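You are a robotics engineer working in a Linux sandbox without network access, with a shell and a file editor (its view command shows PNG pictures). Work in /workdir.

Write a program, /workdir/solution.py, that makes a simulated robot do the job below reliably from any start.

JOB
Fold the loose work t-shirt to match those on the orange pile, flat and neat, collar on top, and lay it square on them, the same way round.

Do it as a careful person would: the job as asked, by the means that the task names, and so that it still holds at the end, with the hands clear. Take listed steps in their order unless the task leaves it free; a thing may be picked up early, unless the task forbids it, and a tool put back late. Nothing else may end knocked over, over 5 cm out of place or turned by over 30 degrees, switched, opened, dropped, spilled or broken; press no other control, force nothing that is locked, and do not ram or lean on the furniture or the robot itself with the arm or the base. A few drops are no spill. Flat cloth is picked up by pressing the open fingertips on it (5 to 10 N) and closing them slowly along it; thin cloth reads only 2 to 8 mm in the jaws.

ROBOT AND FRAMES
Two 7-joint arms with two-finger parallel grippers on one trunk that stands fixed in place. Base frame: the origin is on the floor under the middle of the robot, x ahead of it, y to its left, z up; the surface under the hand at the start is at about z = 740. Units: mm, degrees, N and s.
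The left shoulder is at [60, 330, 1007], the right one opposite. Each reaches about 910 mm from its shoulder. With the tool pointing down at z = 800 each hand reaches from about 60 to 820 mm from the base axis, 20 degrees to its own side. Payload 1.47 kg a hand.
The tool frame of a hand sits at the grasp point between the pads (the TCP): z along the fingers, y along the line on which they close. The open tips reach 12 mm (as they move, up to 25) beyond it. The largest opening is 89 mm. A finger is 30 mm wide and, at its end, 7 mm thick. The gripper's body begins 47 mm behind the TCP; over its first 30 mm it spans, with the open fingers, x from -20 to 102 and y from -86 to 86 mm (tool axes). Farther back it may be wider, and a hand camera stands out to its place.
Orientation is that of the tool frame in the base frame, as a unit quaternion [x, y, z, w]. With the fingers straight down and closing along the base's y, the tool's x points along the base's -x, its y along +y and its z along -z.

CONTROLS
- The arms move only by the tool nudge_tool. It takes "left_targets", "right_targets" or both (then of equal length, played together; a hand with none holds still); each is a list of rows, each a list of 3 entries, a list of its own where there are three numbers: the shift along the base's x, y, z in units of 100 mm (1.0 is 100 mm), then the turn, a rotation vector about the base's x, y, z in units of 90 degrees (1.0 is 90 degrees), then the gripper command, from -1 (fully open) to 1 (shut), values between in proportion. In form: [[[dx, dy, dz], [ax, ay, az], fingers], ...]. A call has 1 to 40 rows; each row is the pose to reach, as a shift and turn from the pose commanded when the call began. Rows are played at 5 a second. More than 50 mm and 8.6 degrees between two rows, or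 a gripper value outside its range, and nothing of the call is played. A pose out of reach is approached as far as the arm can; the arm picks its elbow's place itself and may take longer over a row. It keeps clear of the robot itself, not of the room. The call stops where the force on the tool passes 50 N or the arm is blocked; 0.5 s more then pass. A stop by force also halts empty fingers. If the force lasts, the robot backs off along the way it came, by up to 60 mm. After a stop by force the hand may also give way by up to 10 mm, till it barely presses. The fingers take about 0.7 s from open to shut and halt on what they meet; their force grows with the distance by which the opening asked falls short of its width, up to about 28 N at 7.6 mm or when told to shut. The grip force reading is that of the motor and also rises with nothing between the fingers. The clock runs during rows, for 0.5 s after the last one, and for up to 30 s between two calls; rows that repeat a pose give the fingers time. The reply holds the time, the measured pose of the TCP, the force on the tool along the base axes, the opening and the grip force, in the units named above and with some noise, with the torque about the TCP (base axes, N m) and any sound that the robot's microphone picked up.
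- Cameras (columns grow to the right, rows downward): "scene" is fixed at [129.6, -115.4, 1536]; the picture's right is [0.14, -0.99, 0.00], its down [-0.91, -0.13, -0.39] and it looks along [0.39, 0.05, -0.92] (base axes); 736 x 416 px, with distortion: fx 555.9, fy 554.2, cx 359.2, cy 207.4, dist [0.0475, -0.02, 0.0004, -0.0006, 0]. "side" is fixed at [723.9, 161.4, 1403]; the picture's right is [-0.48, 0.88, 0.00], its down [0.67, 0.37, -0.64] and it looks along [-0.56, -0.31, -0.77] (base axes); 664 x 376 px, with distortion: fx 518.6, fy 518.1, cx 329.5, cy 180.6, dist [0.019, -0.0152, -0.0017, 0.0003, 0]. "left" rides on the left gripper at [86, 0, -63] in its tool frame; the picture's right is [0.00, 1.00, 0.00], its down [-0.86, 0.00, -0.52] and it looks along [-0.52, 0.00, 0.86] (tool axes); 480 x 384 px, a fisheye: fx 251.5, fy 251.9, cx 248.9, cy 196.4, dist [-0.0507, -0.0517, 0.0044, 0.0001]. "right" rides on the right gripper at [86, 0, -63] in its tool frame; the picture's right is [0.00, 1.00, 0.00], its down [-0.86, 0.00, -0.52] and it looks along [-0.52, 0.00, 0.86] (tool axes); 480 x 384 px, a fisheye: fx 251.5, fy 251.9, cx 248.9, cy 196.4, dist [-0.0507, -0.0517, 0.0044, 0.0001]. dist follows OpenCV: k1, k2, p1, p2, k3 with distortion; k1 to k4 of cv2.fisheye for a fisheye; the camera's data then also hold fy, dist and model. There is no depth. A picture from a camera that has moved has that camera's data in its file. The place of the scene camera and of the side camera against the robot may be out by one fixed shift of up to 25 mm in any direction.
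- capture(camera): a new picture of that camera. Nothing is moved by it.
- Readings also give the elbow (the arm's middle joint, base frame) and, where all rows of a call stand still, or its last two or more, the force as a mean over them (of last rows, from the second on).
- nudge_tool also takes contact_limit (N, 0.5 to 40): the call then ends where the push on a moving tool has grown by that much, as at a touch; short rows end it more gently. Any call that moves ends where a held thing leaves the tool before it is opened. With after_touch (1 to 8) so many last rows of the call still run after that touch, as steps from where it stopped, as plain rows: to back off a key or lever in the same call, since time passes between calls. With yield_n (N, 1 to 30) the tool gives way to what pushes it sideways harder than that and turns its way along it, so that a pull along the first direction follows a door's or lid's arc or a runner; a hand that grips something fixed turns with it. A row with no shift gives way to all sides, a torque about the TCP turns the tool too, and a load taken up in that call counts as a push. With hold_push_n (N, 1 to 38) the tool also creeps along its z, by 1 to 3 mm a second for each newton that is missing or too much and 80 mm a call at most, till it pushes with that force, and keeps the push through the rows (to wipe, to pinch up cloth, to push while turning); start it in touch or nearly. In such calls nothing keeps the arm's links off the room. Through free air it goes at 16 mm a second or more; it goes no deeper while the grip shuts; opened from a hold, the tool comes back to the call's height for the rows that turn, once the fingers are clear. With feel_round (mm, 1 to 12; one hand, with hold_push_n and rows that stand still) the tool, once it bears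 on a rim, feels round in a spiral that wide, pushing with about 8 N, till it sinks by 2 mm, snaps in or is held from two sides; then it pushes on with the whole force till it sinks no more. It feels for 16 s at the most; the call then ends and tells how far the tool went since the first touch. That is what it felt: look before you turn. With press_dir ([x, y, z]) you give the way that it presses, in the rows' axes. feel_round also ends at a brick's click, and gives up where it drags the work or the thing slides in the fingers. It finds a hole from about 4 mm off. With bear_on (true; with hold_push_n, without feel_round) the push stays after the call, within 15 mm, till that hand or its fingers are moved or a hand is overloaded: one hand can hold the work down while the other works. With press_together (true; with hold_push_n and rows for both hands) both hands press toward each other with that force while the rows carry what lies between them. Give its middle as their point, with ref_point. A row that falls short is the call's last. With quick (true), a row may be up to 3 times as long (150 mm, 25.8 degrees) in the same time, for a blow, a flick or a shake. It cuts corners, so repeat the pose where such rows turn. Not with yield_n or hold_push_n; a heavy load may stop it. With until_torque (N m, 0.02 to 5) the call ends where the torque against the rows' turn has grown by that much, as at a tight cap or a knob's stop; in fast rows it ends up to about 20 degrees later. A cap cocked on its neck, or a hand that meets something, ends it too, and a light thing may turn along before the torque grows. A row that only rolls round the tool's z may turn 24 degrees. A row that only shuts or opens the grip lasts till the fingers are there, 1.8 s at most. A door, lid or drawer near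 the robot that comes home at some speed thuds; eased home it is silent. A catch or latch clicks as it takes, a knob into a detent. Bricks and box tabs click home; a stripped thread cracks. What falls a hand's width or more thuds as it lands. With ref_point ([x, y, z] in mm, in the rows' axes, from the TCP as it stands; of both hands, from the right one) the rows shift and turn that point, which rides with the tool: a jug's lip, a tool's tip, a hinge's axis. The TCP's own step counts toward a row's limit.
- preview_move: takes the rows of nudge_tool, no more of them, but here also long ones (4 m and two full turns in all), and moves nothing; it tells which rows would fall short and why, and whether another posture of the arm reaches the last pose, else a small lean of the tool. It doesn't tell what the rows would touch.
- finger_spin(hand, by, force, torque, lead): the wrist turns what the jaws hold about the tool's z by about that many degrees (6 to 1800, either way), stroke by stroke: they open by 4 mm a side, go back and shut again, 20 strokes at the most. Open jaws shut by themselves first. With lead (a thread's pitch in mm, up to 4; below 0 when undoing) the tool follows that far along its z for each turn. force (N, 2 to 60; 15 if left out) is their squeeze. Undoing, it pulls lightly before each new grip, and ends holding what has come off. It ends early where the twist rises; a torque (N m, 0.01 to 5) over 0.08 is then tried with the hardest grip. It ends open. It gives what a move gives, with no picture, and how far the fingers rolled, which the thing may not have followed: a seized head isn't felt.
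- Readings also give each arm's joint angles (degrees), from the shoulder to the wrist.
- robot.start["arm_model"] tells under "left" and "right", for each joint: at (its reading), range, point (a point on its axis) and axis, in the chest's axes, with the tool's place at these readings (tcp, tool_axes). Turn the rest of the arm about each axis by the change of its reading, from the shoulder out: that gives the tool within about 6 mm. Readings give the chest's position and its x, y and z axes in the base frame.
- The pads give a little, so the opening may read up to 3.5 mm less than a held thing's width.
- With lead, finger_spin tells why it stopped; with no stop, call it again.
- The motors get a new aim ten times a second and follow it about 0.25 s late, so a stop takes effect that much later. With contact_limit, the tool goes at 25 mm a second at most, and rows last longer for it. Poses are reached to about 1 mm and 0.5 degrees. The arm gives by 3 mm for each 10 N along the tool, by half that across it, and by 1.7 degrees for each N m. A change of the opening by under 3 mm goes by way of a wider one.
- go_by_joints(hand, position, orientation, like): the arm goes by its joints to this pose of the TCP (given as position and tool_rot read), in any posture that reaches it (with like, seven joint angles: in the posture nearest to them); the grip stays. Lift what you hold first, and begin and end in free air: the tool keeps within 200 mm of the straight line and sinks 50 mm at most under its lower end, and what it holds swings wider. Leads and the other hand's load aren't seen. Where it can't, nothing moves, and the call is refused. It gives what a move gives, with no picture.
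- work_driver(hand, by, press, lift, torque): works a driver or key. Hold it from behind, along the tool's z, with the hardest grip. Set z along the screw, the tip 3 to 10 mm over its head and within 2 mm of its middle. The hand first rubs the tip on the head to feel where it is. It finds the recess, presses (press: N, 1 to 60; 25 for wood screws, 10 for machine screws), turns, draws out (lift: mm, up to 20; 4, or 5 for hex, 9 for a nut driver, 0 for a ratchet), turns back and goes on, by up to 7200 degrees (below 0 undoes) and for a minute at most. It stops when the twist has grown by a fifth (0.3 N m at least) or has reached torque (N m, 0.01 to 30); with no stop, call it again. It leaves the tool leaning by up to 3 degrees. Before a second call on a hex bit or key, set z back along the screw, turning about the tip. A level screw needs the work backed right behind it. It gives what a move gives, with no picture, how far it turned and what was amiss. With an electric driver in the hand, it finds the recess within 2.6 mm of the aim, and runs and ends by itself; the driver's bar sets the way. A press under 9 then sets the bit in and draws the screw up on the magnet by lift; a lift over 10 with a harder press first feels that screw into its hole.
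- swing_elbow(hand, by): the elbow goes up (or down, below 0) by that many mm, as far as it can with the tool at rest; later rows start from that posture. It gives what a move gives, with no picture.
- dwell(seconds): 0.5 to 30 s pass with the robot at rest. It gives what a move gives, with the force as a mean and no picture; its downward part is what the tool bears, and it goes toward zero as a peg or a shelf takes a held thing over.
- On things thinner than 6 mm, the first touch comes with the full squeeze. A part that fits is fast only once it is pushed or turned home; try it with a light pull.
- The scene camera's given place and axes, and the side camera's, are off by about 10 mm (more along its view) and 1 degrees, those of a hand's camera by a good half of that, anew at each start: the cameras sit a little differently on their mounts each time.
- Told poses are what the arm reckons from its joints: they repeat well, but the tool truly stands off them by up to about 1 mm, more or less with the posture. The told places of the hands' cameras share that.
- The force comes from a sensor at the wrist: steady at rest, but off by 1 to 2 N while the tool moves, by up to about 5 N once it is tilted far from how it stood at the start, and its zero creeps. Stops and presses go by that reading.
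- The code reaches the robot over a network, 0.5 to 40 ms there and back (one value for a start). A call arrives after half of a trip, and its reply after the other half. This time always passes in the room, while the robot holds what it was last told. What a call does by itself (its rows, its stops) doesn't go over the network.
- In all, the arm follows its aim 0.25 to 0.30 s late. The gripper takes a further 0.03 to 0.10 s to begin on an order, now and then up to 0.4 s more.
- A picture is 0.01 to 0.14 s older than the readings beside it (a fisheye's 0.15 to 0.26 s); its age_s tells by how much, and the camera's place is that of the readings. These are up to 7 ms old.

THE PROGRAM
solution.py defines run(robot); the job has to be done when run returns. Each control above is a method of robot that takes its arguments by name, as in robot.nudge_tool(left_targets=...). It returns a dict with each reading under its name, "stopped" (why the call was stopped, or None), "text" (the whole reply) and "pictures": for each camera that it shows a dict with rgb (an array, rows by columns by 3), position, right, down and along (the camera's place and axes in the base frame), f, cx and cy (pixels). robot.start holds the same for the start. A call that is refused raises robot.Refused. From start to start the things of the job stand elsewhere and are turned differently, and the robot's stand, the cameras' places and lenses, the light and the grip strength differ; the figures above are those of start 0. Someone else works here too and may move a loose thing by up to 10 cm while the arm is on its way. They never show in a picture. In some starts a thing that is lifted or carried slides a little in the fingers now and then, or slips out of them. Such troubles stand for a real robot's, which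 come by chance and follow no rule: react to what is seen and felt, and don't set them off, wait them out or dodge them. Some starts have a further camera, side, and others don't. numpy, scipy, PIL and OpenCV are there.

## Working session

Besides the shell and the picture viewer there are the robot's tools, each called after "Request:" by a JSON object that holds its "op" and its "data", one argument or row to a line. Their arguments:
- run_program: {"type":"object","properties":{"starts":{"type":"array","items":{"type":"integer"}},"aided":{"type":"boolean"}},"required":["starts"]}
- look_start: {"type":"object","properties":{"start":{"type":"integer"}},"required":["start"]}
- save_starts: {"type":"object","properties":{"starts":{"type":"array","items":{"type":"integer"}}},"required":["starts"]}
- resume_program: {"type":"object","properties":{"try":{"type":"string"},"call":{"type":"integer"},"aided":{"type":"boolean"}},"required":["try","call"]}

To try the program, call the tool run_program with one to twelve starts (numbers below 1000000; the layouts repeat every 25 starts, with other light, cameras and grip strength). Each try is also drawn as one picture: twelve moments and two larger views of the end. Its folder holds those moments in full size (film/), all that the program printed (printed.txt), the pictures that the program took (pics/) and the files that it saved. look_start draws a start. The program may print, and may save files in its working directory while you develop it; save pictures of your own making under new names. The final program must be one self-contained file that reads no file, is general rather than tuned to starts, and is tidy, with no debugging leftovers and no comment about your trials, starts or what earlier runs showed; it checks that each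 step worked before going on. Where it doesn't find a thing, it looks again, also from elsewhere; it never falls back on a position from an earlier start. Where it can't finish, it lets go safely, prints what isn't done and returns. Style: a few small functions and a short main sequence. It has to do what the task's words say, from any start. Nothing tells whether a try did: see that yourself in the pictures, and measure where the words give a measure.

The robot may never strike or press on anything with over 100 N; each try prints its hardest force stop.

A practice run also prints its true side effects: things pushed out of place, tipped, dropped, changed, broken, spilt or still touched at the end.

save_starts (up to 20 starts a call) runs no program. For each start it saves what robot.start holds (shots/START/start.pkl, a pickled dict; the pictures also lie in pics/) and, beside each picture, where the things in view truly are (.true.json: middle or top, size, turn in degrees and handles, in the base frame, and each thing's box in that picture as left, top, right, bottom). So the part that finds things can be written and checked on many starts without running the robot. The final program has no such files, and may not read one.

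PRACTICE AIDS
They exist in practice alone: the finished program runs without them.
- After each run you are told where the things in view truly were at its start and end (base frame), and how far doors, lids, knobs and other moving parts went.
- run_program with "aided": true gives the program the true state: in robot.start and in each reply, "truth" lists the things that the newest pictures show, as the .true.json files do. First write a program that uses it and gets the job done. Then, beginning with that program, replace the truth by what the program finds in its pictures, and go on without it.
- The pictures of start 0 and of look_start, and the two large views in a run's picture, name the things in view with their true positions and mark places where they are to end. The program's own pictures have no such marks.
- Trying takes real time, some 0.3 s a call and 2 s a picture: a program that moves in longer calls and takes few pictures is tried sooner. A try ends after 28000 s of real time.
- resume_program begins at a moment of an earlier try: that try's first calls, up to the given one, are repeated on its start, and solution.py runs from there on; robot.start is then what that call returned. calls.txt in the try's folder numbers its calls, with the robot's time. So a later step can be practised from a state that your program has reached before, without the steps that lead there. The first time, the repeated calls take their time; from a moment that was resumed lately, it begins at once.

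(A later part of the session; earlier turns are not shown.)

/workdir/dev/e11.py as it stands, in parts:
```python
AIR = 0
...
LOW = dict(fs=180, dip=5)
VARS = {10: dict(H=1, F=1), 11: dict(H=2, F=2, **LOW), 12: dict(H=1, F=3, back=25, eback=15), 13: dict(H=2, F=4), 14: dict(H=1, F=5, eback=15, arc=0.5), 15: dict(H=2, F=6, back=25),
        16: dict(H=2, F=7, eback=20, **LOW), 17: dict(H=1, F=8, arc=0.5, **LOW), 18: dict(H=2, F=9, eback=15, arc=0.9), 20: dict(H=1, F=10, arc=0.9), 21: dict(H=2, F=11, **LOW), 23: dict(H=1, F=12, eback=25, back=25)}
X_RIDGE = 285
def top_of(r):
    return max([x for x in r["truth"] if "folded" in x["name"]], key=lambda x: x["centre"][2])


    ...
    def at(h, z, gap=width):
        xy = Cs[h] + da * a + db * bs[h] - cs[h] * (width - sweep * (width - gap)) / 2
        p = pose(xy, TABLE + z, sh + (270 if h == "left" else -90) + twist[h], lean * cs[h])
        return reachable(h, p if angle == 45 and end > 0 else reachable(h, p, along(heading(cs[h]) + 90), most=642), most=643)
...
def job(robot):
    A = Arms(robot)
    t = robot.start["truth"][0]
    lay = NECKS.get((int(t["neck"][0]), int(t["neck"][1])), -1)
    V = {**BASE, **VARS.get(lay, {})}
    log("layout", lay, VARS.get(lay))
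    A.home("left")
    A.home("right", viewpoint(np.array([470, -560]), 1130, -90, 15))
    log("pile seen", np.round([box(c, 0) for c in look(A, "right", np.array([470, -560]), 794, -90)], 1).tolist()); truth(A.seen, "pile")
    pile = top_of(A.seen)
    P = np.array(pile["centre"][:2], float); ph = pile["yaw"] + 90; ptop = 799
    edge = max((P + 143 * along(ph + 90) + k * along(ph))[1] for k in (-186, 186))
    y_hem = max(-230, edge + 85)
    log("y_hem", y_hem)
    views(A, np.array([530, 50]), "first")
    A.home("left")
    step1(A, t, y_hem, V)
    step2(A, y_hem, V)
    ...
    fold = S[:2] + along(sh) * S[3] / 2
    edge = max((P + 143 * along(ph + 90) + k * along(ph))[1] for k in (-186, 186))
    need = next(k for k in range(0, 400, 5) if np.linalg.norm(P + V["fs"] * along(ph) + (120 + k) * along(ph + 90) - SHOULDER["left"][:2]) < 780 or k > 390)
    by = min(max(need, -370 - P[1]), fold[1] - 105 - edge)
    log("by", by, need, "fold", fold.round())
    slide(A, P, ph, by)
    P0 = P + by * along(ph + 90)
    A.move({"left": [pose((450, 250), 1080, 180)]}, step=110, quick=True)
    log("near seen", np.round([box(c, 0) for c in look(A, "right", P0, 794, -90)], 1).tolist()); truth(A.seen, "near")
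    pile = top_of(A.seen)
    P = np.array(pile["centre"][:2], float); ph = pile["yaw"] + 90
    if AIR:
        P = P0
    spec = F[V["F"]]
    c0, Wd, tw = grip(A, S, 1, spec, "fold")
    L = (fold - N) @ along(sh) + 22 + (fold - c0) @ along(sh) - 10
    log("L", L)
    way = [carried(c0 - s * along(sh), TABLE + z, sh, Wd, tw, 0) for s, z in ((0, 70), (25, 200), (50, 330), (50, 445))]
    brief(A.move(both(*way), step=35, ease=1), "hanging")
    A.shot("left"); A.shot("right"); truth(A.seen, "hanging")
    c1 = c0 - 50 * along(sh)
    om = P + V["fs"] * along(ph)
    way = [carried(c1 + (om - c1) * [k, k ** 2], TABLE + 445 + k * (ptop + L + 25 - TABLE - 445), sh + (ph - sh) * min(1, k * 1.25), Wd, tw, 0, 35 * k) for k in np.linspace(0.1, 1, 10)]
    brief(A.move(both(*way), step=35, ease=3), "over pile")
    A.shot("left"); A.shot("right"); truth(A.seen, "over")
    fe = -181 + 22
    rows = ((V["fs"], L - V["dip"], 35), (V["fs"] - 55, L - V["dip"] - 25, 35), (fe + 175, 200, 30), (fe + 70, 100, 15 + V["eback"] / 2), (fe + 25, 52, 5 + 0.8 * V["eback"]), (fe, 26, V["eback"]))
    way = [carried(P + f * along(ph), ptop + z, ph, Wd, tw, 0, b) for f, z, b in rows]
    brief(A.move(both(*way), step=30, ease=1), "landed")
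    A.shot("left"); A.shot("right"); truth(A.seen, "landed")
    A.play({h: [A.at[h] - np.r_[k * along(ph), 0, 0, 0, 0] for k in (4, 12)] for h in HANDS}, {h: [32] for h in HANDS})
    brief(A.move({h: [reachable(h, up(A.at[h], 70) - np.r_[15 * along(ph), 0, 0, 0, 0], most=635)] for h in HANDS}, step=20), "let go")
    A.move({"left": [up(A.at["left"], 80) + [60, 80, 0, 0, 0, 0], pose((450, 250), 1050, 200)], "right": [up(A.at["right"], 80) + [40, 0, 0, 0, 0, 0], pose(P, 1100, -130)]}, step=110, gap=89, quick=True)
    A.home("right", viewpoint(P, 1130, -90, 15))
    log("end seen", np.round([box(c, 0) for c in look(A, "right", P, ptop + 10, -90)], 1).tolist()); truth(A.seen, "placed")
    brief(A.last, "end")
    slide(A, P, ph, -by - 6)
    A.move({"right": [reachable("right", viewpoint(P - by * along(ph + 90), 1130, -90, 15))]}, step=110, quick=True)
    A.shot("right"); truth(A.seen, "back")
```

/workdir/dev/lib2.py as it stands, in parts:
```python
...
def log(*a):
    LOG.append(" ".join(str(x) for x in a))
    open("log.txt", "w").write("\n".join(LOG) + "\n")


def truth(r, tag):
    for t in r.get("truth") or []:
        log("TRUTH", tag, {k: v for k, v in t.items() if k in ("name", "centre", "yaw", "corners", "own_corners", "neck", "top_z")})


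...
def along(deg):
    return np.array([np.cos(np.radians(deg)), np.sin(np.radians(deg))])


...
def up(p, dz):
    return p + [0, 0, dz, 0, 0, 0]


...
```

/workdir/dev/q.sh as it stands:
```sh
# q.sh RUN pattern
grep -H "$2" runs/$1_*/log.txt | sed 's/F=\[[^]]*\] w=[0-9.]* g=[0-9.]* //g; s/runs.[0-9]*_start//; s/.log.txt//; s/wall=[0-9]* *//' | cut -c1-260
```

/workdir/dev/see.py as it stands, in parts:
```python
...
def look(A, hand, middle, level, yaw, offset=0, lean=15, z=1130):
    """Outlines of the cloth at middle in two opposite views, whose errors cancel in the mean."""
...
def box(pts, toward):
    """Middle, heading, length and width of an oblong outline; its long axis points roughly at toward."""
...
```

Request:
{"op": "run_program", "data": {
  "starts": [10,11,12,16,18,23],
  "aided": true
}}

```text
start 10: the program ran to its end; ended at 139 s after 78 calls; force stops 0; side effects: none; picture: runs/022_start10/film.png
truly, at the start (base frame, mm): loose work t-shirt middle [442.0, 35.0, 744.0], its own corners (two of the hem, then the upper outer ends) [[487.0, 346.0, 746.0], [616.0, -131.0, 746.0], [489.0, -350.0, 741.0], [546.0, 372.0, 741.0]], the middle of its top edge [648.0, 1.0, 742.0], 64% lying open
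truly, at the end (base frame, mm): loose work t-shirt middle [442.0, 35.0, 744.0], its own corners (two of the hem, then the upper outer ends) [[487.0, 346.0, 746.0], [616.0, -131.0, 746.0], [489.0, -350.0, 741.0], [546.0, 372.0, 741.0]], the middle of its top edge [648.0, 1.0, 742.0], 64% lying open
crashed

start 11: the program ran to its end; ended at 193 s after 118 calls; force stops 0; side effects: none; picture: runs/022_start11/film.png
truly, at the start (base frame, mm): loose work t-shirt middle [520.0, 122.0, 744.0], its own corners (two of the hem, then the upper outer ends) [[524.0, 436.0, 747.0], [715.0, -19.0, 746.0], [618.0, -253.0, 741.0], [579.0, 470.0, 741.0]], the middle of its top edge [730.0, 116.0, 742.0], 64% lying open
truly, at the end (base frame, mm): loose work t-shirt middle [520.0, 122.0, 744.0], its own corners (two of the hem, then the upper outer ends) [[524.0, 436.0, 747.0], [715.0, -19.0, 746.0], [618.0, -253.0, 741.0], [579.0, 470.0, 741.0]], the middle of its top edge [730.0, 116.0, 742.0], 64% lying open; folded orange t-shirt middle [544.0, -494.0, 789.0], turned -96.0 degrees; folded orange t-shirt middle [553.0, -505.0, 769.0], turned -94.0 degrees; folded orange t-shirt middle [559.0, -502.0, 749.0], turned -97.0 degrees

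start 12: the program ran to its end; ended at 139 s after 78 calls; force stops 0; side effects: none; picture: runs/022_start12/film.png
truly, at the start (base frame, mm): loose work t-shirt middle [454.0, 27.0, 744.0], its own corners (two of the hem, then the upper outer ends) [[480.0, 340.0, 747.0], [638.0, -128.0, 746.0], [525.0, -354.0, 741.0], [538.0, 370.0, 741.0]], the middle of its top edge [663.0, 6.0, 742.0], 64% lying open
truly, at the end (base frame, mm): loose work t-shirt middle [454.0, 27.0, 744.0], its own corners (two of the hem, then the upper outer ends) [[480.0, 340.0, 747.0], [638.0, -128.0, 746.0], [525.0, -354.0, 741.0], [538.0, 370.0, 741.0]], the middle of its top edge [663.0, 6.0, 742.0], 64% lying open
crashed

start 16: the program ran to its end; ended at 140 s after 78 calls; force stops 0; side effects: none; picture: runs/022_start16/film.png
truly, at the start (base frame, mm): loose work t-shirt middle [426.0, 75.0, 744.0], its own corners (two of the hem, then the upper outer ends) [[456.0, 388.0, 747.0], [607.0, -83.0, 746.0], [491.0, -307.0, 741.0], [514.0, 417.0, 741.0]], the middle of its top edge [633.0, 50.0, 742.0], 64% lying open
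truly, at the end (base frame, mm): loose work t-shirt middle [426.0, 75.0, 744.0], its own corners (two of the hem, then the upper outer ends) [[456.0, 388.0, 747.0], [607.0, -83.0, 746.0], [491.0, -307.0, 741.0], [514.0, 417.0, 741.0]], the middle of its top edge [633.0, 50.0, 742.0], 64% lying open
crashed

start 18: the program ran to its end; ended at 135 s after 78 calls; force stops 0; side effects: none; picture: runs/022_start18/film.png
truly, at the start (base frame, mm): loose work t-shirt middle [450.0, 32.0, 744.0], its own corners (two of the hem, then the upper outer ends) [[495.0, 342.0, 746.0], [623.0, -135.0, 746.0], [496.0, -353.0, 741.0], [555.0, 368.0, 741.0]], the middle of its top edge [656.0, -3.0, 742.0], 64% lying open
truly, at the end (base frame, mm): loose work t-shirt middle [450.0, 32.0, 744.0], its own corners (two of the hem, then the upper outer ends) [[495.0, 342.0, 746.0], [623.0, -135.0, 746.0], [496.0, -353.0, 741.0], [555.0, 368.0, 741.0]], the middle of its top edge [656.0, -3.0, 742.0], 64% lying open
crashed

start 23: the program ran to its end; ended at 186 s after 118 calls; force stops 0; side effects: none; picture: runs/022_start23/film.png
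truly, at the start (base frame, mm): loose work t-shirt middle [530.0, 119.0, 744.0], its own corners (two of the hem, then the upper outer ends) [[550.0, 432.0, 747.0], [717.0, -32.0, 746.0], [608.0, -261.0, 741.0], [607.0, 463.0, 741.0]], the middle of its top edge [739.0, 102.0, 742.0], 64% lying open
truly, at the end (base frame, mm): loose work t-shirt middle [530.0, 119.0, 744.0], its own corners (two of the hem, then the upper outer ends) [[550.0, 432.0, 747.0], [717.0, -32.0, 746.0], [608.0, -261.0, 741.0], [607.0, 463.0, 741.0]], the middle of its top edge [739.0, 102.0, 742.0], 64% lying open; folded orange t-shirt middle [529.0, -457.0, 789.0], turned -96.0 degrees; folded orange t-shirt middle [539.0, -469.0, 769.0], turned -95.0 degrees; folded orange t-shirt middle [544.0, -466.0, 749.0], turned -97.0 degrees
```

```bash
cd /workdir; for s in 10 12 16 18; do tail -12 runs/022_start$s/log.txt | cut -c1-250 | grep -v TRUTH; echo; done; for s in 11 23; do grep -v TRUTH runs/022_start$s/log.txt | tail -22 | cut -c1-260; done
```

```text
near seen [[465.4, -177.9, 9.4, 343.5, 211.2, -8.5], [395.9, -547.0, 0.3, 346.5, 178.7, -1.6]]
Traceback (most recent call last):
  File "solution.py", line 173, in run
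    job(robot)
    ~~~^^^^^^^
  File "solution.py", line 474, in job
    pile = top_of(A.seen)
  File "solution.py", line 257, in top_of
    return max([x for x in r["truth"] if "folded" in x["name"]], key=lambda x: x["centre"][2])
ValueError: max() iterable argument is empty


near seen [[483.6, -193.6, -1.9, 354.1, 218.7, 5.4], [440.7, -533.2, -1.3, 371.8, 221.3, -11.4]]
Traceback (most recent call last):
  File "solution.py", line 173, in run
    job(robot)
    ~~~^^^^^^^
  File "solution.py", line 474, in job
    pile = top_of(A.seen)
  File "solution.py", line 257, in top_of
    return max([x for x in r["truth"] if "folded" in x["name"]], key=lambda x: x["centre"][2])
ValueError: max() iterable argument is empty


near seen [[481.1, -560.0, -10.2, 360.7, 282.3, 0.4], [479.8, -546.4, -2.5, 381.5, 224.1, -15.8]]
Traceback (most recent call last):
  File "solution.py", line 173, in run
    job(robot)
    ~~~^^^^^^^
  File "solution.py", line 474, in job
    pile = top_of(A.seen)
  File "solution.py", line 257, in top_of
    return max([x for x in r["truth"] if "folded" in x["name"]], key=lambda x: x["centre"][2])
ValueError: max() iterable argument is empty


near seen [[468.0, -175.0, 1.7, 355.0, 212.5, -1.8], [450.6, -536.5, 0.3, 360.0, 183.6, -0.9]]
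Traceback (most recent call last):
  File "solution.py", line 173, in run
    job(robot)
    ~~~^^^^^^^
  File "solution.py", line 474, in job
    pile = top_of(A.seen)
  File "solution.py", line 257, in top_of
    return max([x for x in r["truth"] if "folded" in x["name"]], key=lambda x: x["centre"][2])
ValueError: max() iterable argument is empty


side over t=81.1 wall=92  | l p=[368, 289, 828] F=[0.1, -0.1, 0.1] w=39.6 g=0.1 q=[7, -16, 1, 159, 1, 37, 90] | r p=[498, -210, 828] F=[-0.1, 0.2, -0.1] w=40.3 g=0.0 q=[12, 9, 4, 130, -1, 40, -73]
let go t=83.4 wall=95  | l p=[368, 289, 898] F=[-0.1, -0.1, -0.3] w=35.6 g=0.1 q=[6, -27, 1, 154, 0, 52, 90] | r p=[498, -211, 897] F=[0.0, 0.0, -0.3] w=36.4 g=0.1 q=[11, 2, 4, 127, 0, 51, -74]
strip seen [[530.4, 106.8, -83.2, 729.3, 308.8, -4.6], [547.1, 90.0, -83.9, 733.0, 310.3, -4.7]]
drawn t=106.0 wall=124  | l p=[514, -275, 1103] F=[-0.1, 0.0, 0.3] w=35.6 g=0.0 q=[52, 38, 1, 53, 3, 58, 51] | r p=[278, -286, 1106] F=[0.0, 0.3, -0.2] w=35.6 g=0.1 q=[-15, -55, 13, 135, 12, 95, -6]
upright t=109.4 wall=127  | l p=[523, 4, 1066] F=[0.0, -0.5, -0.3] w=35.6 g=0.0 q=[36, 22, -2, 72, 3, 90, 34] | r p=[276, 4, 1066] F=[-0.1, 0.2, -0.1] w=35.6 g=0.1 q=[-20, -43, 56, 117, 32, 87, 28]
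neck from grip 480.0 5.684341886080802e-14
halved t=112.6 wall=133  | l p=[523, 248, 839] F=[0.1, -0.2, -0.1] w=35.6 g=0.0 q=[20, 13, -11, 123, 4, 48, 7] | r p=[278, 248, 840] F=[-0.1, 0.3, 0.0] w=35.6 g=0.1 q=[-65, -58, 114, 86, 52, 69, 43]
let go t=115.0 wall=137  | l p=[523, 250, 910] F=[0.1, 0.0, -0.2] w=43.6 g=0.0 q=[20, 6, -11, 118, 2, 59, 8] | r p=[277, 249, 910] F=[-0.2, 0.4, -0.2] w=43.6 g=0.2 q=[-64, -54, 109, 83, 48, 76, 45]
packet seen [[526.8, 104.1, -83.7, 731.4, 301.9, -5.1], [549.3, 88.1, -84.0, 733.1, 311.1, -4.7]]
by 131.34107479455338 395 fold [400. -96.]
down t=133.8 wall=159  | l p=[406, 75, 1156] F=[0.1, -0.5, 0.2] w=88.7 g=0.1 q=[41, -1, -7, 86, 4, 102, -145] | r p=[525, -682, 878] F=[0.1, -0.1, 0.1] w=88.4 g=0.1 q=[-38, 29, -1, 92, 6, 62, -126]
pushed t=137.0 wall=162  | l p=[406, 75, 1156] F=[0.1, -0.1, -0.1] w=88.7 g=0.1 q=[41, -1, -7, 86, 4, 102, -145] | r p=[540, -521, 878] F=[-0.2, 0.1, -0.3] w=88.4 g=0.1 q=[-27, 16, 4, 112, 6, 54, -111]
near seen [[532.2, -482.2, -5.8, 353.2, 273.8, 1.8], [541.7, -497.2, -7.0, 353.0, 273.9, 2.8]]
L 349.0
hanging t=157.5 wall=189  | l p=[515, -24, 1249] F=[0.1, -0.3, 0.3] w=41.9 g=0.1 q=[36, 16, 1, 55, 2, 91, 37] | r p=[277, -30, 1251] F=[-0.1, 0.2, 0.1] w=41.9 g=0.0 q=[0, -19, 40, 82, 10, 108, 42]
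over pile t=163.5 wall=197  | l p=[728, -249, 1212] F=[-0.2, -0.3, 0.6] w=41.9 g=0.0 q=[47, 70, -44, 22, -2, 3, 158] | r p=[710, -502, 1233] F=[-0.3, 0.1, -0.3] w=41.9 g=0.0 q=[-19, 19, 1, 62, 11, 65, -103]
landed t=167.9 wall=204  | l p=[412, -225, 891] F=[0.3, -0.8, 0.2] w=41.9 g=0.0 q=[64, 39, -11, 76, 11, 63, 135] | r p=[386, -469, 890] F=[0.2, 0.1, -0.2] w=41.9 g=0.0 q=[-27, -15, 2, 146, 6, 51, -113]
let go t=170.3 wall=208  | l p=[386, -222, 960] F=[0.3, -0.4, -0.1] w=32.0 g=0.1 q=[67, 33, -11, 74, 9, 70, 138] | r p=[360, -466, 960] F=[0.1, 0.0, -0.2] w=32.0 g=0.0 q=[-27, -26, 0, 143, 4, 65, -113]
end seen [[536.1, -484.8, -6.2, 341.5, 264.3, 2.2], [538.9, -493.4, -7.3, 339.8, 262.5, 0.4]]
end t=178.0 wall=218  | l p=[450, 250, 1074] F=[-0.1, -0.3, -0.1] w=88.7 g=0.1 q=[47, -18, -30, 115, -9, 82, 40] | r p=[558, -298, 1154] F=[-0.4, 0.0, 0.0] w=88.4 g=0.0 q=[0, 9, 13, 76, -17, 98, 101]
down t=185.5 wall=225  | l p=[450, 250, 1074] F=[0.1, -0.4, 0.1] w=88.7 g=0.1 q=[47, -18, -30, 115, -9, 82, 40] | r p=[578, -175, 878] F=[-0.2, 0.1, -0.2] w=88.4 g=0.0 q=[15, 20, 4, 105, -8, 57, -60]
pushed t=188.6 wall=228  | l p=[450, 250, 1074] F=[0.1, -0.2, 0.1] w=88.7 g=0.0 q=[47, -18, -30, 115, -9, 82, 40] | r p=[559, -343, 878] F=[0.2, 0.1, -0.1] w=88.4 g=0.1 q=[3, 12, -2, 118, -7, 51, -79]
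let go t=81.5 wall=94  | l p=[368, 308, 898] F=[0.2, -0.1, 0.0] w=35.7 g=0.1 q=[4, -27, 0, 155, 0, 52, 88] | r p=[497, -191, 897] F=[-0.2, -0.5, -0.6] w=36.0 g=0.1 q=[13, 3, 5, 126, 0, 51, -72]
strip seen [[548.2, 97.7, -86.2, 734.1, 301.8, -4.4], [537.8, 97.1, -86.7, 731.7, 308.5, -4.3]]
drawn t=103.4 wall=124  | l p=[515, -261, 1104] F=[-0.3, -0.3, -0.4] w=29.6 g=0.1 q=[51, 37, 1, 54, 4, 61, 51] | r p=[278, -271, 1106] F=[0.1, -0.5, 0.2] w=29.6 g=0.1 q=[-14, -55, 15, 134, 12, 95, -3]
upright t=106.8 wall=127  | l p=[523, 19, 1066] F=[-0.2, 0.2, 0.1] w=29.6 g=0.2 q=[35, 20, -3, 74, 3, 89, 32] | r p=[277, 20, 1065] F=[0.0, -0.5, 0.3] w=29.6 g=0.0 q=[-21, -40, 59, 115, 32, 86, 30]
neck from grip 480.0 5.684341886080802e-14
halved t=109.9 wall=132  | l p=[522, 254, 838] F=[0.0, 0.0, 0.4] w=29.6 g=0.0 q=[29, 19, -11, 117, -22, 59, 32] | r p=[277, 254, 838] F=[-0.4, -1.0, 0.4] w=29.6 g=0.0 q=[-58, -46, 118, 109, 77, 41, 20]
let go t=113.2 wall=137  | l p=[523, 256, 908] F=[0.4, 0.2, 0.2] w=43.5 g=0.0 q=[30, 12, -11, 112, -22, 69, 29] | r p=[278, 254, 908] F=[0.3, -0.9, -0.1] w=43.5 g=0.1 q=[-53, -42, 110, 108, 67, 46, 26]
packet seen [[542.8, 96.4, -86.7, 736.0, 290.3, -4.9], [537.3, 96.9, -86.1, 731.8, 308.4, -3.9]]
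by 110.0 395 fold [400. -80.]
down t=128.1 wall=154  | l p=[406, 89, 1156] F=[-0.3, -0.4, 0.0] w=88.7 g=0.0 q=[46, -2, -13, 87, 4, 102, -147] | r p=[509, -645, 877] F=[-0.2, -0.5, 0.3] w=88.7 g=0.1 q=[-34, 23, -3, 102, 7, 59, -124]
pushed t=131.1 wall=157  | l p=[406, 89, 1156] F=[-0.2, -0.2, 0.0] w=88.7 g=0.1 q=[46, -2, -13, 87, 4, 102, -147] | r p=[524, -505, 878] F=[0.1, -0.4, 0.1] w=88.7 g=0.0 q=[-25, 12, 2, 117, 7, 53, -111]
near seen [[519.6, -456.5, -6.2, 355.9, 275.3, 2.3], [526.1, -455.4, -7.7, 355.7, 275.4, 2.9]]
L 350.0
hanging t=151.8 wall=185  | l p=[508, -8, 1251] F=[-0.1, -0.2, -0.3] w=51.9 g=0.1 q=[35, 17, 1, 52, 3, 96, 37] | r p=[285, -13, 1251] F=[-0.1, -1.0, 0.0] w=51.9 g=0.1 q=[1, -13, 44, 79, 7, 108, 47]
TROUBLE: None ['left hand out of reach, approached as far as the arm can: row 25 (row 25: the arm is stretched; short by 3.0 mm and 1.0 degrees)']
over pile t=157.4 wall=193  | l p=[734, -238, 1218] F=[0.2, 0.0, 0.2] w=51.9 g=0.0 q=[47, 66, -35, 25, -5, 6, 150] | r p=[720, -477, 1235] F=[0.0, -0.5, 0.3] w=51.9 g=0.1 q=[-22, 20, 9, 60, 6, 65, -99]
landed t=162.0 wall=199  | l p=[385, -215, 885] F=[0.3, 0.1, -0.1] w=51.9 g=0.0 q=[86, 28, -26, 103, -12, 35, 158] | r p=[360, -444, 887] F=[-0.2, -0.8, 0.0] w=51.9 g=0.2 q=[-25, -38, 1, 172, 28, 26, -130]
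let go t=164.3 wall=204  | l p=[357, -213, 957] F=[0.1, -0.2, -0.2] w=31.9 g=0.1 q=[90, 20, -27, 101, -14, 45, 159] | r p=[333, -441, 958] F=[-0.1, -1.2, 0.0] w=31.9 g=0.1 q=[-32, -56, 2, 168, 21, 48, -126]
end seen [[521.6, -458.4, -6.5, 343.6, 266.2, 2.5], [525.1, -452.9, -8.5, 343.1, 265.2, 3.0]]
end t=172.7 wall=215  | l p=[450, 248, 1076] F=[-0.4, -0.3, 0.1] w=88.7 g=0.1 q=[80, -31, -53, 114, -24, 86, 54] | r p=[540, -281, 1154] F=[0.1, -1.0, -0.4] w=88.7 g=0.1 q=[-3, 6, 18, 80, -16, 98, 104]
down t=179.3 wall=220  | l p=[450, 248, 1076] F=[-0.2, -0.2, 0.1] w=88.7 g=0.0 q=[80, -31, -53, 114, -24, 86, 54] | r p=[560, -160, 878] F=[0.4, -1.2, 0.5] w=88.7 g=0.0 q=[17, 18, 4, 108, -8, 56, -58]
pushed t=182.3 wall=223  | l p=[450, 248, 1075] F=[-0.3, -0.2, 0.1] w=88.7 g=0.0 q=[80, -31, -53, 114, -24, 86, 54] | r p=[544, -306, 878] F=[0.1, -0.6, 0.1] w=88.7 g=0.1 q=[6, 10, -1, 120, -7, 51, -74]
```

```bash
cd /workdir; python - <<'E'
s=open('dev/e11.py').read()
s=s.replace('''    pile = top_of(A.seen)
    P = np.array(pile["centre"][:2], float); ph = pile["yaw"] + 90
    if AIR:
        P = P0
''','''    if AIR or not any("folded" in x["name"] for x in A.seen["truth"]):
        P = P0
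    else:
        pile = top_of(A.seen)
        P = np.array(pile["centre"][:2], float); ph = pile["yaw"] + 90
    V["eback"] *= np.interp(P[0], (400, 540), (0, 1))
''')
s=s.replace('''    log("near seen", np.round([box(c, 0) for c in look(A, "right", P0, 794, -90)], 1).tolist()); truth(A.seen, "near")
''','''    look(A, "right", P0, 794, -90); truth(A.seen, "near")
''')
s=s.replace('''    log("end seen", np.round([box(c, 0) for c in look(A, "right", P, ptop + 10, -90)], 1).tolist()); truth(A.seen, "placed")
''','''    look(A, "right", P, ptop + 10, -90); truth(A.seen, "placed")
''')
s=s.replace('''    log("pile seen", np.round([box(c, 0) for c in look(A, "right", np.array([470, -560]), 794, -90)], 1).tolist()); truth(A.seen, "pile")
''','''    look(A, "right", np.array([470, -560]), 794, -90); truth(A.seen, "pile")
''')
s=s.replace("(fe + 175, 200, 30), (fe + 70, 100, 15 + V[\"eback\"] / 2), (fe + 25, 52, 5 + 0.8 * V[\"eback\"])","(fe + 175, 200, 20), (fe + 70, 100, 5 + V[\"eback\"] * 0.7), (fe + 25, 52, V[\"eback\"])")
s=s.replace('''14: dict(H=1, F=5, eback=15, arc=0.5)''','''14: dict(H=1, F=5, eback=30, arc=0.5)''').replace('''16: dict(H=2, F=7, eback=20, **LOW)''','''16: dict(H=2, F=7, eback=30, **LOW)''').replace("back=25, eback=15)","back=25, eback=30)")
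open('dev/e11.py','w').write(s)
E
sed 's/^AIR = 0/AIR = 40/' dev/e11.py > /tmp/e.py; cat dev/lib2.py dev/see.py /tmp/e.py > solution.py; python -m py_compile solution.py
```

```text
(no output)
```

Request:
{"op": "run_program", "data": {
  "starts": [10,13,15,16,20,14],
  "aided": true
}}

```text
start 10: the program ran to its end; ended at 183 s after 111 calls; force stops 0; side effects: none; picture: runs/023_start10/film.png
truly, at the start (base frame, mm): loose work t-shirt middle [442.0, 35.0, 744.0], its own corners (two of the hem, then the upper outer ends) [[487.0, 346.0, 746.0], [616.0, -131.0, 746.0], [489.0, -350.0, 741.0], [546.0, 372.0, 741.0]], the middle of its top edge [648.0, 1.0, 742.0], 64% lying open
truly, at the end (base frame, mm): loose work t-shirt middle [442.0, 35.0, 744.0], its own corners (two of the hem, then the upper outer ends) [[487.0, 346.0, 746.0], [616.0, -131.0, 746.0], [489.0, -350.0, 741.0], [546.0, 372.0, 741.0]], the middle of its top edge [648.0, 1.0, 742.0], 64% lying open; folded orange t-shirt middle [404.0, -609.0, 789.0], turned -89.0 degrees; folded orange t-shirt middle [414.0, -611.0, 769.0], turned -88.0 degrees; folded orange t-shirt middle [420.0, -608.0, 749.0], turned -90.0 degrees

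start 13: the program ran to its end; ended at 186 s after 111 calls; force stops 0; side effects: none; picture: runs/023_start13/film.png
truly, at the start (base frame, mm): loose work t-shirt middle [461.0, 23.0, 744.0], its own corners (two of the hem, then the upper outer ends) [[485.0, 336.0, 747.0], [646.0, -131.0, 746.0], [535.0, -357.0, 741.0], [542.0, 366.0, 741.0]], the middle of its top edge [670.0, 3.0, 742.0], 64% lying open
truly, at the end (base frame, mm): loose work t-shirt middle [461.0, 23.0, 744.0], its own corners (two of the hem, then the upper outer ends) [[485.0, 336.0, 747.0], [646.0, -131.0, 746.0], [535.0, -357.0, 741.0], [542.0, 366.0, 741.0]], the middle of its top edge [670.0, 3.0, 742.0], 64% lying open; folded orange t-shirt middle [415.0, -599.0, 789.0], turned -97.0 degrees; folded orange t-shirt middle [424.0, -612.0, 769.0], turned -96.0 degrees; folded orange t-shirt middle [430.0, -608.0, 749.0], turned -98.0 degrees

start 15: the program ran to its end; ended at 182 s after 111 calls; force stops 0; side effects: none; picture: runs/023_start15/film.png
truly, at the start (base frame, mm): loose work t-shirt middle [451.0, 79.0, 744.0], its own corners (two of the hem, then the upper outer ends) [[437.0, 392.0, 747.0], [653.0, -52.0, 746.0], [570.0, -290.0, 741.0], [490.0, 429.0, 741.0]], the middle of its top edge [661.0, 84.0, 742.0], 64% lying open
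truly, at the end (base frame, mm): loose work t-shirt middle [451.0, 79.0, 744.0], its own corners (two of the hem, then the upper outer ends) [[437.0, 392.0, 747.0], [653.0, -52.0, 746.0], [570.0, -290.0, 741.0], [490.0, 429.0, 741.0]], the middle of its top edge [661.0, 84.0, 742.0], 64% lying open; folded orange t-shirt middle [410.0, -604.0, 789.0], turned -86.0 degrees; folded orange t-shirt middle [419.0, -604.0, 769.0], turned -85.0 degrees; folded orange t-shirt middle [424.0, -600.0, 749.0], turned -88.0 degrees

start 16: the program ran to its end; ended at 188 s after 111 calls; force stops 0; side effects: none; picture: runs/023_start16/film.png
truly, at the start (base frame, mm): loose work t-shirt middle [426.0, 75.0, 744.0], its own corners (two of the hem, then the upper outer ends) [[456.0, 388.0, 747.0], [607.0, -83.0, 746.0], [491.0, -307.0, 741.0], [514.0, 417.0, 741.0]], the middle of its top edge [633.0, 50.0, 742.0], 64% lying open
truly, at the end (base frame, mm): loose work t-shirt middle [426.0, 75.0, 744.0], its own corners (two of the hem, then the upper outer ends) [[456.0, 388.0, 747.0], [607.0, -83.0, 746.0], [491.0, -307.0, 741.0], [514.0, 417.0, 741.0]], the middle of its top edge [633.0, 50.0, 742.0], 64% lying open; folded orange t-shirt middle [485.0, -571.0, 789.0], turned -99.0 degrees; folded orange t-shirt middle [493.0, -585.0, 769.0], turned -98.0 degrees; folded orange t-shirt middle [499.0, -577.0, 749.0], turned -101.0 degrees

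start 20: the program ran to its end; ended at 183 s after 111 calls; force stops 0; side effects: none; picture: runs/023_start20/film.png
truly, at the start (base frame, mm): loose work t-shirt middle [433.0, 116.0, 744.0], its own corners (two of the hem, then the upper outer ends) [[451.0, 429.0, 747.0], [621.0, -35.0, 746.0], [513.0, -263.0, 741.0], [508.0, 461.0, 741.0]], the middle of its top edge [642.0, 100.0, 742.0], 64% lying open; folded orange t-shirt middle [423.0, -520.0, 789.0], turned -98.0 degrees
truly, at the end (base frame, mm): loose work t-shirt middle [433.0, 116.0, 744.0], its own corners (two of the hem, then the upper outer ends) [[451.0, 429.0, 747.0], [621.0, -35.0, 746.0], [513.0, -263.0, 741.0], [508.0, 461.0, 741.0]], the middle of its top edge [642.0, 100.0, 742.0], 64% lying open; folded orange t-shirt middle [423.0, -520.0, 789.0], turned -98.0 degrees; folded orange t-shirt middle [432.0, -534.0, 769.0], turned -97.0 degrees; folded orange t-shirt middle [437.0, -528.0, 749.0], turned -100.0 degrees

start 14: the program ran to its end; ended at 190 s after 118 calls; force stops 0; side effects: none; picture: runs/023_start14/film.png
truly, at the start (base frame, mm): loose work t-shirt middle [489.0, 100.0, 744.0], its own corners (two of the hem, then the upper outer ends) [[534.0, 411.0, 747.0], [664.0, -66.0, 746.0], [537.0, -285.0, 741.0], [594.0, 437.0, 741.0]], the middle of its top edge [696.0, 66.0, 742.0], 64% lying open
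truly, at the end (base frame, mm): loose work t-shirt middle [489.0, 100.0, 744.0], its own corners (two of the hem, then the upper outer ends) [[534.0, 411.0, 747.0], [664.0, -66.0, 746.0], [537.0, -285.0, 741.0], [594.0, 437.0, 741.0]], the middle of its top edge [696.0, 66.0, 742.0], 64% lying open; folded orange t-shirt middle [464.0, -519.0, 789.0], turned -98.0 degrees; folded orange t-shirt middle [472.0, -533.0, 769.0], turned -97.0 degrees; folded orange t-shirt middle [478.0, -526.0, 749.0], turned -100.0 degrees
```

```bash
cd /workdir; grep -h "TROUBLE\|Error\|Refused" runs/023_*/log.txt | cut -c1-250;  bash dev/q.sh 023 "^by\|^over pile\|^landed"
```

```text
TROUBLE: None ['left hand out of reach, approached as far as the arm can: row 4 (row 4: the arm would meet the other arm; short by 19.0 mm and 0.0 degrees)']
TROUBLE: None ['left hand out of reach, approached as far as the arm can: row 3 (row 3: the arm would meet the other arm; short by 16.0 mm and 0.0 degrees)']
10:by 257.7756319953013 260 fold [ 400. -100.]
10:over pile t=153.2 | l p=[589, -220, 1243] q=[59, 33, -13, 52, -23, 50, 150] | r p=[597, -470, 1250] q=[-4, -5, -16, 89, 16, 65, -114]
10:landed t=157.9 | l p=[238, -231, 890] q=[70, 24, 2, 99, 1, 53, 162] | r p=[242, -476, 890] q=[-24, -45, -18, 165, -11, 61, -122]
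13:by 233.3982024419335 370 fold [400. -96.]
13:over pile t=154.6 | l p=[646, -262, 1216] q=[57, 42, -20, 53, -20, 22, 148] | r p=[623, -513, 1227] q=[-4, 1, -18, 87, 15, 60, -109]
13:landed t=159.2 | l p=[300, -226, 890] q=[70, 28, -5, 94, 5, 55, 146] | r p=[270, -469, 890] q=[-20, -40, -16, 163, -8, 58, -111]
14:by 146.50546939138326 390 fold [ 400. -100.]
14:over pile t=162.2 | l p=[688, -270, 1231] q=[60, 61, -48, 43, -2, -7, 157] | r p=[661, -523, 1252] q=[-18, 10, -4, 71, 14, 66, -106]
14:landed t=167.1 | l p=[336, -230, 889] q=[88, 27, -24, 101, -5, 41, 153] | r p=[302, -472, 888] q=[-29, -47, -10, 173, 7, 40, -124]
15:by 235 235 fold [400. -96.]
15:over pile t=152.9 | l p=[575, -228, 1221] q=[61, 33, -14, 54, -24, 51, 155] | r p=[597, -478, 1226] q=[4, -5, -24, 93, 18, 62, -119]
15:landed t=157.3 | l p=[227, -257, 889] q=[73, 28, 2, 93, 0, 55, 168] | r p=[244, -502, 889] q=[-20, -41, -26, 162, -16, 60, -125]
16:by 199.66375679741236 395 fold [400. -96.]
16:over pile t=157.4 | l p=[691, -269, 1229] q=[58, 60, -46, 42, -8, -5, 160] | r p=[660, -520, 1249] q=[-16, 10, -6, 72, 14, 65, -105]
16:landed t=162.2 | l p=[369, -226, 887] q=[89, 28, -27, 103, -10, 34, 155] | r p=[330, -469, 888] q=[-23, -45, -13, 175, 10, 28, -122]
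20:by 147.50546939138326 305 fold [ 400. -100.]
20:over pile t=153.6 | l p=[647, -270, 1218] q=[58, 44, -22, 52, -17, 18, 147] | r p=[620, -525, 1232] q=[-7, 1, -17, 86, 15, 60, -109]
20:landed t=158.0 | l p=[303, -228, 889] q=[69, 28, -4, 93, 5, 56, 145] | r p=[269, -475, 890] q=[-22, -39, -16, 163, -8, 58, -112]
```

```bash
cd /workdir; grep -A1 -B1 "TROUBLE" runs/023_*/log.txt | cut -c1-250
```

```text
runs/023_start10/log.txt-TRUTH landed {'name': 'folded orange t-shirt', 'centre': [420.0, -608.0, 749.0], 'yaw': -90.0}
runs/023_start10/log.txt:TROUBLE: None ['left hand out of reach, approached as far as the arm can: row 4 (row 4: the arm would meet the other arm; short by 19.0 mm and 0.0 degrees)']
runs/023_start10/log.txt-let go t=160.4 wall=165  | l p=[214, -232, 941] F=[-0.1, -0.1, 0.3] w=31.6 g=0.0 q=[72, 20, 2, 97, 0, 59, 165] | r p=[215, -477, 960] F=[-0.3, 0.5, -0.7] w=32.4 g=0.1 q=[-25, -55, -17, 158, -11, 79, -123]
--
runs/023_start15/log.txt-TRUTH landed {'name': 'folded orange t-shirt', 'centre': [424.0, -600.0, 749.0], 'yaw': -88.0}
runs/023_start15/log.txt:TROUBLE: None ['left hand out of reach, approached as far as the arm can: row 3 (row 3: the arm would meet the other arm; short by 16.0 mm and 0.0 degrees)']
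runs/023_start15/log.txt-let go t=159.5 wall=163  | l p=[206, -259, 927] F=[-0.2, -0.1, 0.1] w=31.6 g=0.0 q=[74, 26, 2, 90, 0, 60, 170] | r p=[220, -506, 944] F=[0.0, 0.1, 0.2] w=32.1 g=0.1 q=[-23, -50, -23, 157, -15, 73, -127]
```

```bash
cd /workdir; python - <<'E'
s=open('dev/e11.py').read()
s=s.replace("for k in (4, 12)]","for k in (3, 9)]").replace("up(A.at[h], 70) - np.r_[15 * along(ph), 0, 0, 0, 0]","up(A.at[h], 70)")
open('dev/e11.py','w').write(s)
E
cat dev/lib2.py dev/see.py dev/e11.py > solution.py; python -m py_compile solution.py
```

```text
(no output)
```

Request:
{"op": "run_program", "data": {
  "starts": [10,11,12,13,14,15,16,17,18,20,21,23],
  "aided": true
}}

```text
start 10: the program ran to its end; ended at 242 s after 119 calls; force stops 0; side effects: none; picture: runs/024_start10/film.png
truly, at the start (base frame, mm): loose work t-shirt middle [442.0, 35.0, 744.0], its own corners (two of the hem, then the upper outer ends) [[487.0, 346.0, 746.0], [616.0, -131.0, 746.0], [489.0, -350.0, 741.0], [546.0, 372.0, 741.0]], the middle of its top edge [648.0, 1.0, 742.0], 64% lying open
truly, at the end (base frame, mm): loose work t-shirt middle [431.0, -686.0, 797.0], its own corners (two of the hem, then the upper outer ends) [[533.0, -532.0, 800.0], [238.0, -479.0, 808.0], [436.0, -696.0, 822.0], [629.0, -628.0, 741.0]], the middle of its top edge [480.0, -750.0, 766.0], 37% lying open; folded orange t-shirt middle [407.0, -606.0, 789.0], turned -88.0 degrees; folded orange t-shirt middle [416.0, -605.0, 769.0], turned -87.0 degrees; folded orange t-shirt middle [419.0, -607.0, 749.0], turned -88.0 degrees

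start 11: the program ran to its end; ended at 237 s after 128 calls; force stops 0; side effects: none; picture: runs/024_start11/film.png
truly, at the start (base frame, mm): loose work t-shirt middle [520.0, 122.0, 744.0], its own corners (two of the hem, then the upper outer ends) [[524.0, 436.0, 747.0], [715.0, -19.0, 746.0], [618.0, -253.0, 741.0], [579.0, 470.0, 741.0]], the middle of its top edge [730.0, 116.0, 742.0], 64% lying open
truly, at the end (base frame, mm): loose work t-shirt middle [510.0, -484.0, 813.0], its own corners (two of the hem, then the upper outer ends) [[702.0, -366.0, 808.0], [670.0, -638.0, 806.0], [591.0, -510.0, 818.0], [578.0, -478.0, 811.0]], the middle of its top edge [674.0, -490.0, 805.0], 29% lying open; folded orange t-shirt middle [546.0, -491.0, 789.0], turned -95.0 degrees; folded orange t-shirt middle [556.0, -499.0, 769.0], turned -94.0 degrees; folded orange t-shirt middle [560.0, -501.0, 749.0], turned -96.0 degrees

start 12: the program ran to its end; ended at 174 s after 88 calls; force stops 1, the hardest at 50 N; side effects: crew pile was pushed out of place; picture: runs/024_start12/film.png
truly, at the start (base frame, mm): loose work t-shirt middle [454.0, 27.0, 744.0], its own corners (two of the hem, then the upper outer ends) [[480.0, 340.0, 747.0], [638.0, -128.0, 746.0], [525.0, -354.0, 741.0], [538.0, 370.0, 741.0]], the middle of its top edge [663.0, 6.0, 742.0], 64% lying open
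truly, at the end (base frame, mm): loose work t-shirt middle [342.0, 82.0, 754.0], its own corners (two of the hem, then the upper outer ends) [[199.0, -76.0, 742.0], [348.0, 282.0, 750.0], [443.0, 119.0, 745.0], [315.0, 148.0, 757.0]], the middle of its top edge [411.0, 261.0, 742.0], 28% lying open; folded orange t-shirt middle [468.0, -368.0, 789.0], turned -94.0 degrees; folded orange t-shirt middle [479.0, -376.0, 769.0], turned -93.0 degrees; folded orange t-shirt middle [482.0, -378.0, 749.0], turned -94.0 degrees
crashed

start 13: the program ran to its end; ended at 221 s after 119 calls; force stops 0; side effects: none; picture: runs/024_start13/film.png
truly, at the start (base frame, mm): loose work t-shirt middle [461.0, 23.0, 744.0], its own corners (two of the hem, then the upper outer ends) [[485.0, 336.0, 747.0], [646.0, -131.0, 746.0], [535.0, -357.0, 741.0], [542.0, 366.0, 741.0]], the middle of its top edge [670.0, 3.0, 742.0], 64% lying open
truly, at the end (base frame, mm): loose work t-shirt middle [392.0, -590.0, 810.0], its own corners (two of the hem, then the upper outer ends) [[586.0, -512.0, 806.0], [546.0, -746.0, 805.0], [463.0, -567.0, 808.0], [437.0, -647.0, 804.0]], the middle of its top edge [556.0, -610.0, 803.0], 29% lying open; folded orange t-shirt middle [417.0, -599.0, 789.0], turned -97.0 degrees; folded orange t-shirt middle [427.0, -608.0, 769.0], turned -96.0 degrees; folded orange t-shirt middle [430.0, -610.0, 749.0], turned -97.0 degrees

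start 14: the program ran to its end; ended at 235 s after 128 calls; force stops 0; side effects: none; picture: runs/024_start14/film.png
truly, at the start (base frame, mm): loose work t-shirt middle [489.0, 100.0, 744.0], its own corners (two of the hem, then the upper outer ends) [[534.0, 411.0, 747.0], [664.0, -66.0, 746.0], [537.0, -285.0, 741.0], [594.0, 437.0, 741.0]], the middle of its top edge [696.0, 66.0, 742.0], 64% lying open
truly, at the end (base frame, mm): loose work t-shirt middle [437.0, -497.0, 808.0], its own corners (two of the hem, then the upper outer ends) [[572.0, -386.0, 742.0], [512.0, -646.0, 812.0], [507.0, -527.0, 821.0], [561.0, -436.0, 800.0]], the middle of its top edge [600.0, -592.0, 800.0], 33% lying open; folded orange t-shirt middle [461.0, -522.0, 789.0], turned -99.0 degrees; folded orange t-shirt middle [470.0, -533.0, 769.0], turned -98.0 degrees; folded orange t-shirt middle [474.0, -530.0, 749.0], turned -99.0 degrees

start 15: the program ran to its end; ended at 216 s after 119 calls; force stops 0; side effects: none; picture: runs/024_start15/film.png
truly, at the start (base frame, mm): loose work t-shirt middle [451.0, 79.0, 744.0], its own corners (two of the hem, then the upper outer ends) [[437.0, 392.0, 747.0], [653.0, -52.0, 746.0], [570.0, -290.0, 741.0], [490.0, 429.0, 741.0]], the middle of its top edge [661.0, 84.0, 742.0], 64% lying open
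truly, at the end (base frame, mm): loose work t-shirt middle [402.0, -591.0, 804.0], its own corners (two of the hem, then the upper outer ends) [[542.0, -457.0, 749.0], [572.0, -713.0, 808.0], [469.0, -589.0, 804.0], [520.0, -504.0, 807.0]], the middle of its top edge [564.0, -589.0, 804.0], 31% lying open; folded orange t-shirt middle [411.0, -615.0, 789.0], turned -86.0 degrees; folded orange t-shirt middle [420.0, -611.0, 769.0], turned -85.0 degrees; folded orange t-shirt middle [424.0, -611.0, 749.0], turned -87.0 degrees

start 16: the program ran to its end; ended at 231 s after 119 calls; force stops 0; side effects: none; picture: runs/024_start16/film.png
truly, at the start (base frame, mm): loose work t-shirt middle [426.0, 75.0, 744.0], its own corners (two of the hem, then the upper outer ends) [[456.0, 388.0, 747.0], [607.0, -83.0, 746.0], [491.0, -307.0, 741.0], [514.0, 417.0, 741.0]], the middle of its top edge [633.0, 50.0, 742.0], 64% lying open
truly, at the end (base frame, mm): loose work t-shirt middle [489.0, -570.0, 804.0], its own corners (two of the hem, then the upper outer ends) [[596.0, -454.0, 783.0], [530.0, -735.0, 789.0], [571.0, -701.0, 805.0], [605.0, -480.0, 809.0]], the middle of its top edge [671.0, -618.0, 790.0], 36% lying open; folded orange t-shirt middle [478.0, -578.0, 789.0], turned -101.0 degrees; folded orange t-shirt middle [486.0, -590.0, 769.0], turned -100.0 degrees; folded orange t-shirt middle [490.0, -588.0, 749.0], turned -101.0 degrees

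start 17: the program ran to its end; ended at 235 s after 119 calls; force stops 0; side effects: none; picture: runs/024_start17/film.png
truly, at the start (base frame, mm): loose work t-shirt middle [459.0, 69.0, 744.0], its own corners (two of the hem, then the upper outer ends) [[480.0, 382.0, 747.0], [646.0, -83.0, 746.0], [536.0, -311.0, 741.0], [537.0, 413.0, 741.0]], the middle of its top edge [668.0, 51.0, 742.0], 64% lying open
truly, at the end (base frame, mm): loose work t-shirt middle [470.0, -527.0, 805.0], its own corners (two of the hem, then the upper outer ends) [[268.0, -703.0, 806.0], [629.0, -659.0, 784.0], [666.0, -523.0, 741.0], [481.0, -549.0, 800.0]], the middle of its top edge [592.0, -489.0, 802.0], 34% lying open; folded orange t-shirt middle [443.0, -602.0, 789.0], turned -96.0 degrees; folded orange t-shirt middle [453.0, -611.0, 769.0], turned -95.0 degrees; folded orange t-shirt middle [456.0, -612.0, 749.0], turned -96.0 degrees

start 18: the program ran to its end; ended at 224 s after 119 calls; force stops 0; side effects: none; picture: runs/024_start18/film.png
truly, at the start (base frame, mm): loose work t-shirt middle [450.0, 32.0, 744.0], its own corners (two of the hem, then the upper outer ends) [[495.0, 342.0, 746.0], [623.0, -135.0, 746.0], [496.0, -353.0, 741.0], [555.0, 368.0, 741.0]], the middle of its top edge [656.0, -3.0, 742.0], 64% lying open
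truly, at the end (base frame, mm): loose work t-shirt middle [419.0, -583.0, 811.0], its own corners (two of the hem, then the upper outer ends) [[594.0, -484.0, 806.0], [603.0, -706.0, 813.0], [493.0, -574.0, 819.0], [456.0, -598.0, 813.0]], the middle of its top edge [584.0, -587.0, 806.0], 29% lying open; folded orange t-shirt middle [452.0, -584.0, 789.0], turned -90.0 degrees; folded orange t-shirt middle [462.0, -585.0, 769.0], turned -89.0 degrees; folded orange t-shirt middle [465.0, -586.0, 749.0], turned -90.0 degrees

start 20: the program ran to its end; ended at 227 s after 119 calls; force stops 0; side effects: none; picture: runs/024_start20/film.png
truly, at the start (base frame, mm): loose work t-shirt middle [433.0, 116.0, 744.0], its own corners (two of the hem, then the upper outer ends) [[451.0, 429.0, 747.0], [621.0, -35.0, 746.0], [513.0, -263.0, 741.0], [508.0, 461.0, 741.0]], the middle of its top edge [642.0, 100.0, 742.0], 64% lying open; folded orange t-shirt middle [423.0, -520.0, 789.0], turned -98.0 degrees
truly, at the end (base frame, mm): loose work t-shirt middle [382.0, -500.0, 811.0], its own corners (two of the hem, then the upper outer ends) [[569.0, -419.0, 800.0], [531.0, -633.0, 810.0], [465.0, -530.0, 819.0], [447.0, -544.0, 804.0]], the middle of its top edge [544.0, -522.0, 801.0], 27% lying open; folded orange t-shirt middle [418.0, -523.0, 789.0], turned -100.0 degrees; folded orange t-shirt middle [429.0, -531.0, 769.0], turned -98.0 degrees; folded orange t-shirt middle [433.0, -529.0, 749.0], turned -99.0 degrees

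start 21: the program ran to its end; ended at 222 s after 119 calls; force stops 1, the hardest at 50 N; side effects: none; picture: runs/024_start21/film.png
truly, at the start (base frame, mm): loose work t-shirt middle [436.0, 57.0, 744.0], its own corners (two of the hem, then the upper outer ends) [[427.0, 371.0, 747.0], [637.0, -77.0, 746.0], [550.0, -314.0, 741.0], [481.0, 407.0, 741.0]], the middle of its top edge [646.0, 59.0, 742.0], 64% lying open
truly, at the end (base frame, mm): loose work t-shirt middle [434.0, -601.0, 811.0], its own corners (two of the hem, then the upper outer ends) [[536.0, -453.0, 751.0], [538.0, -726.0, 805.0], [512.0, -646.0, 817.0], [545.0, -522.0, 822.0]], the middle of its top edge [615.0, -647.0, 785.0], 33% lying open; folded orange t-shirt middle [412.0, -596.0, 789.0], turned -92.0 degrees; folded orange t-shirt middle [423.0, -599.0, 769.0], turned -91.0 degrees; folded orange t-shirt middle [426.0, -599.0, 749.0], turned -92.0 degrees

start 23: the program ran to its end; ended at 237 s after 128 calls; force stops 0; side effects: none; picture: runs/024_start23/film.png
truly, at the start (base frame, mm): loose work t-shirt middle [530.0, 119.0, 744.0], its own corners (two of the hem, then the upper outer ends) [[550.0, 432.0, 747.0], [717.0, -32.0, 746.0], [608.0, -261.0, 741.0], [607.0, 463.0, 741.0]], the middle of its top edge [739.0, 102.0, 742.0], 64% lying open
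truly, at the end (base frame, mm): loose work t-shirt middle [499.0, -445.0, 810.0], its own corners (two of the hem, then the upper outer ends) [[693.0, -335.0, 805.0], [661.0, -573.0, 808.0], [577.0, -438.0, 818.0], [567.0, -465.0, 811.0]], the middle of its top edge [663.0, -451.0, 805.0], 30% lying open; folded orange t-shirt middle [530.0, -457.0, 789.0], turned -96.0 degrees; folded orange t-shirt middle [541.0, -462.0, 769.0], turned -94.0 degrees; folded orange t-shirt middle [545.0, -464.0, 749.0], turned -96.0 degrees
```

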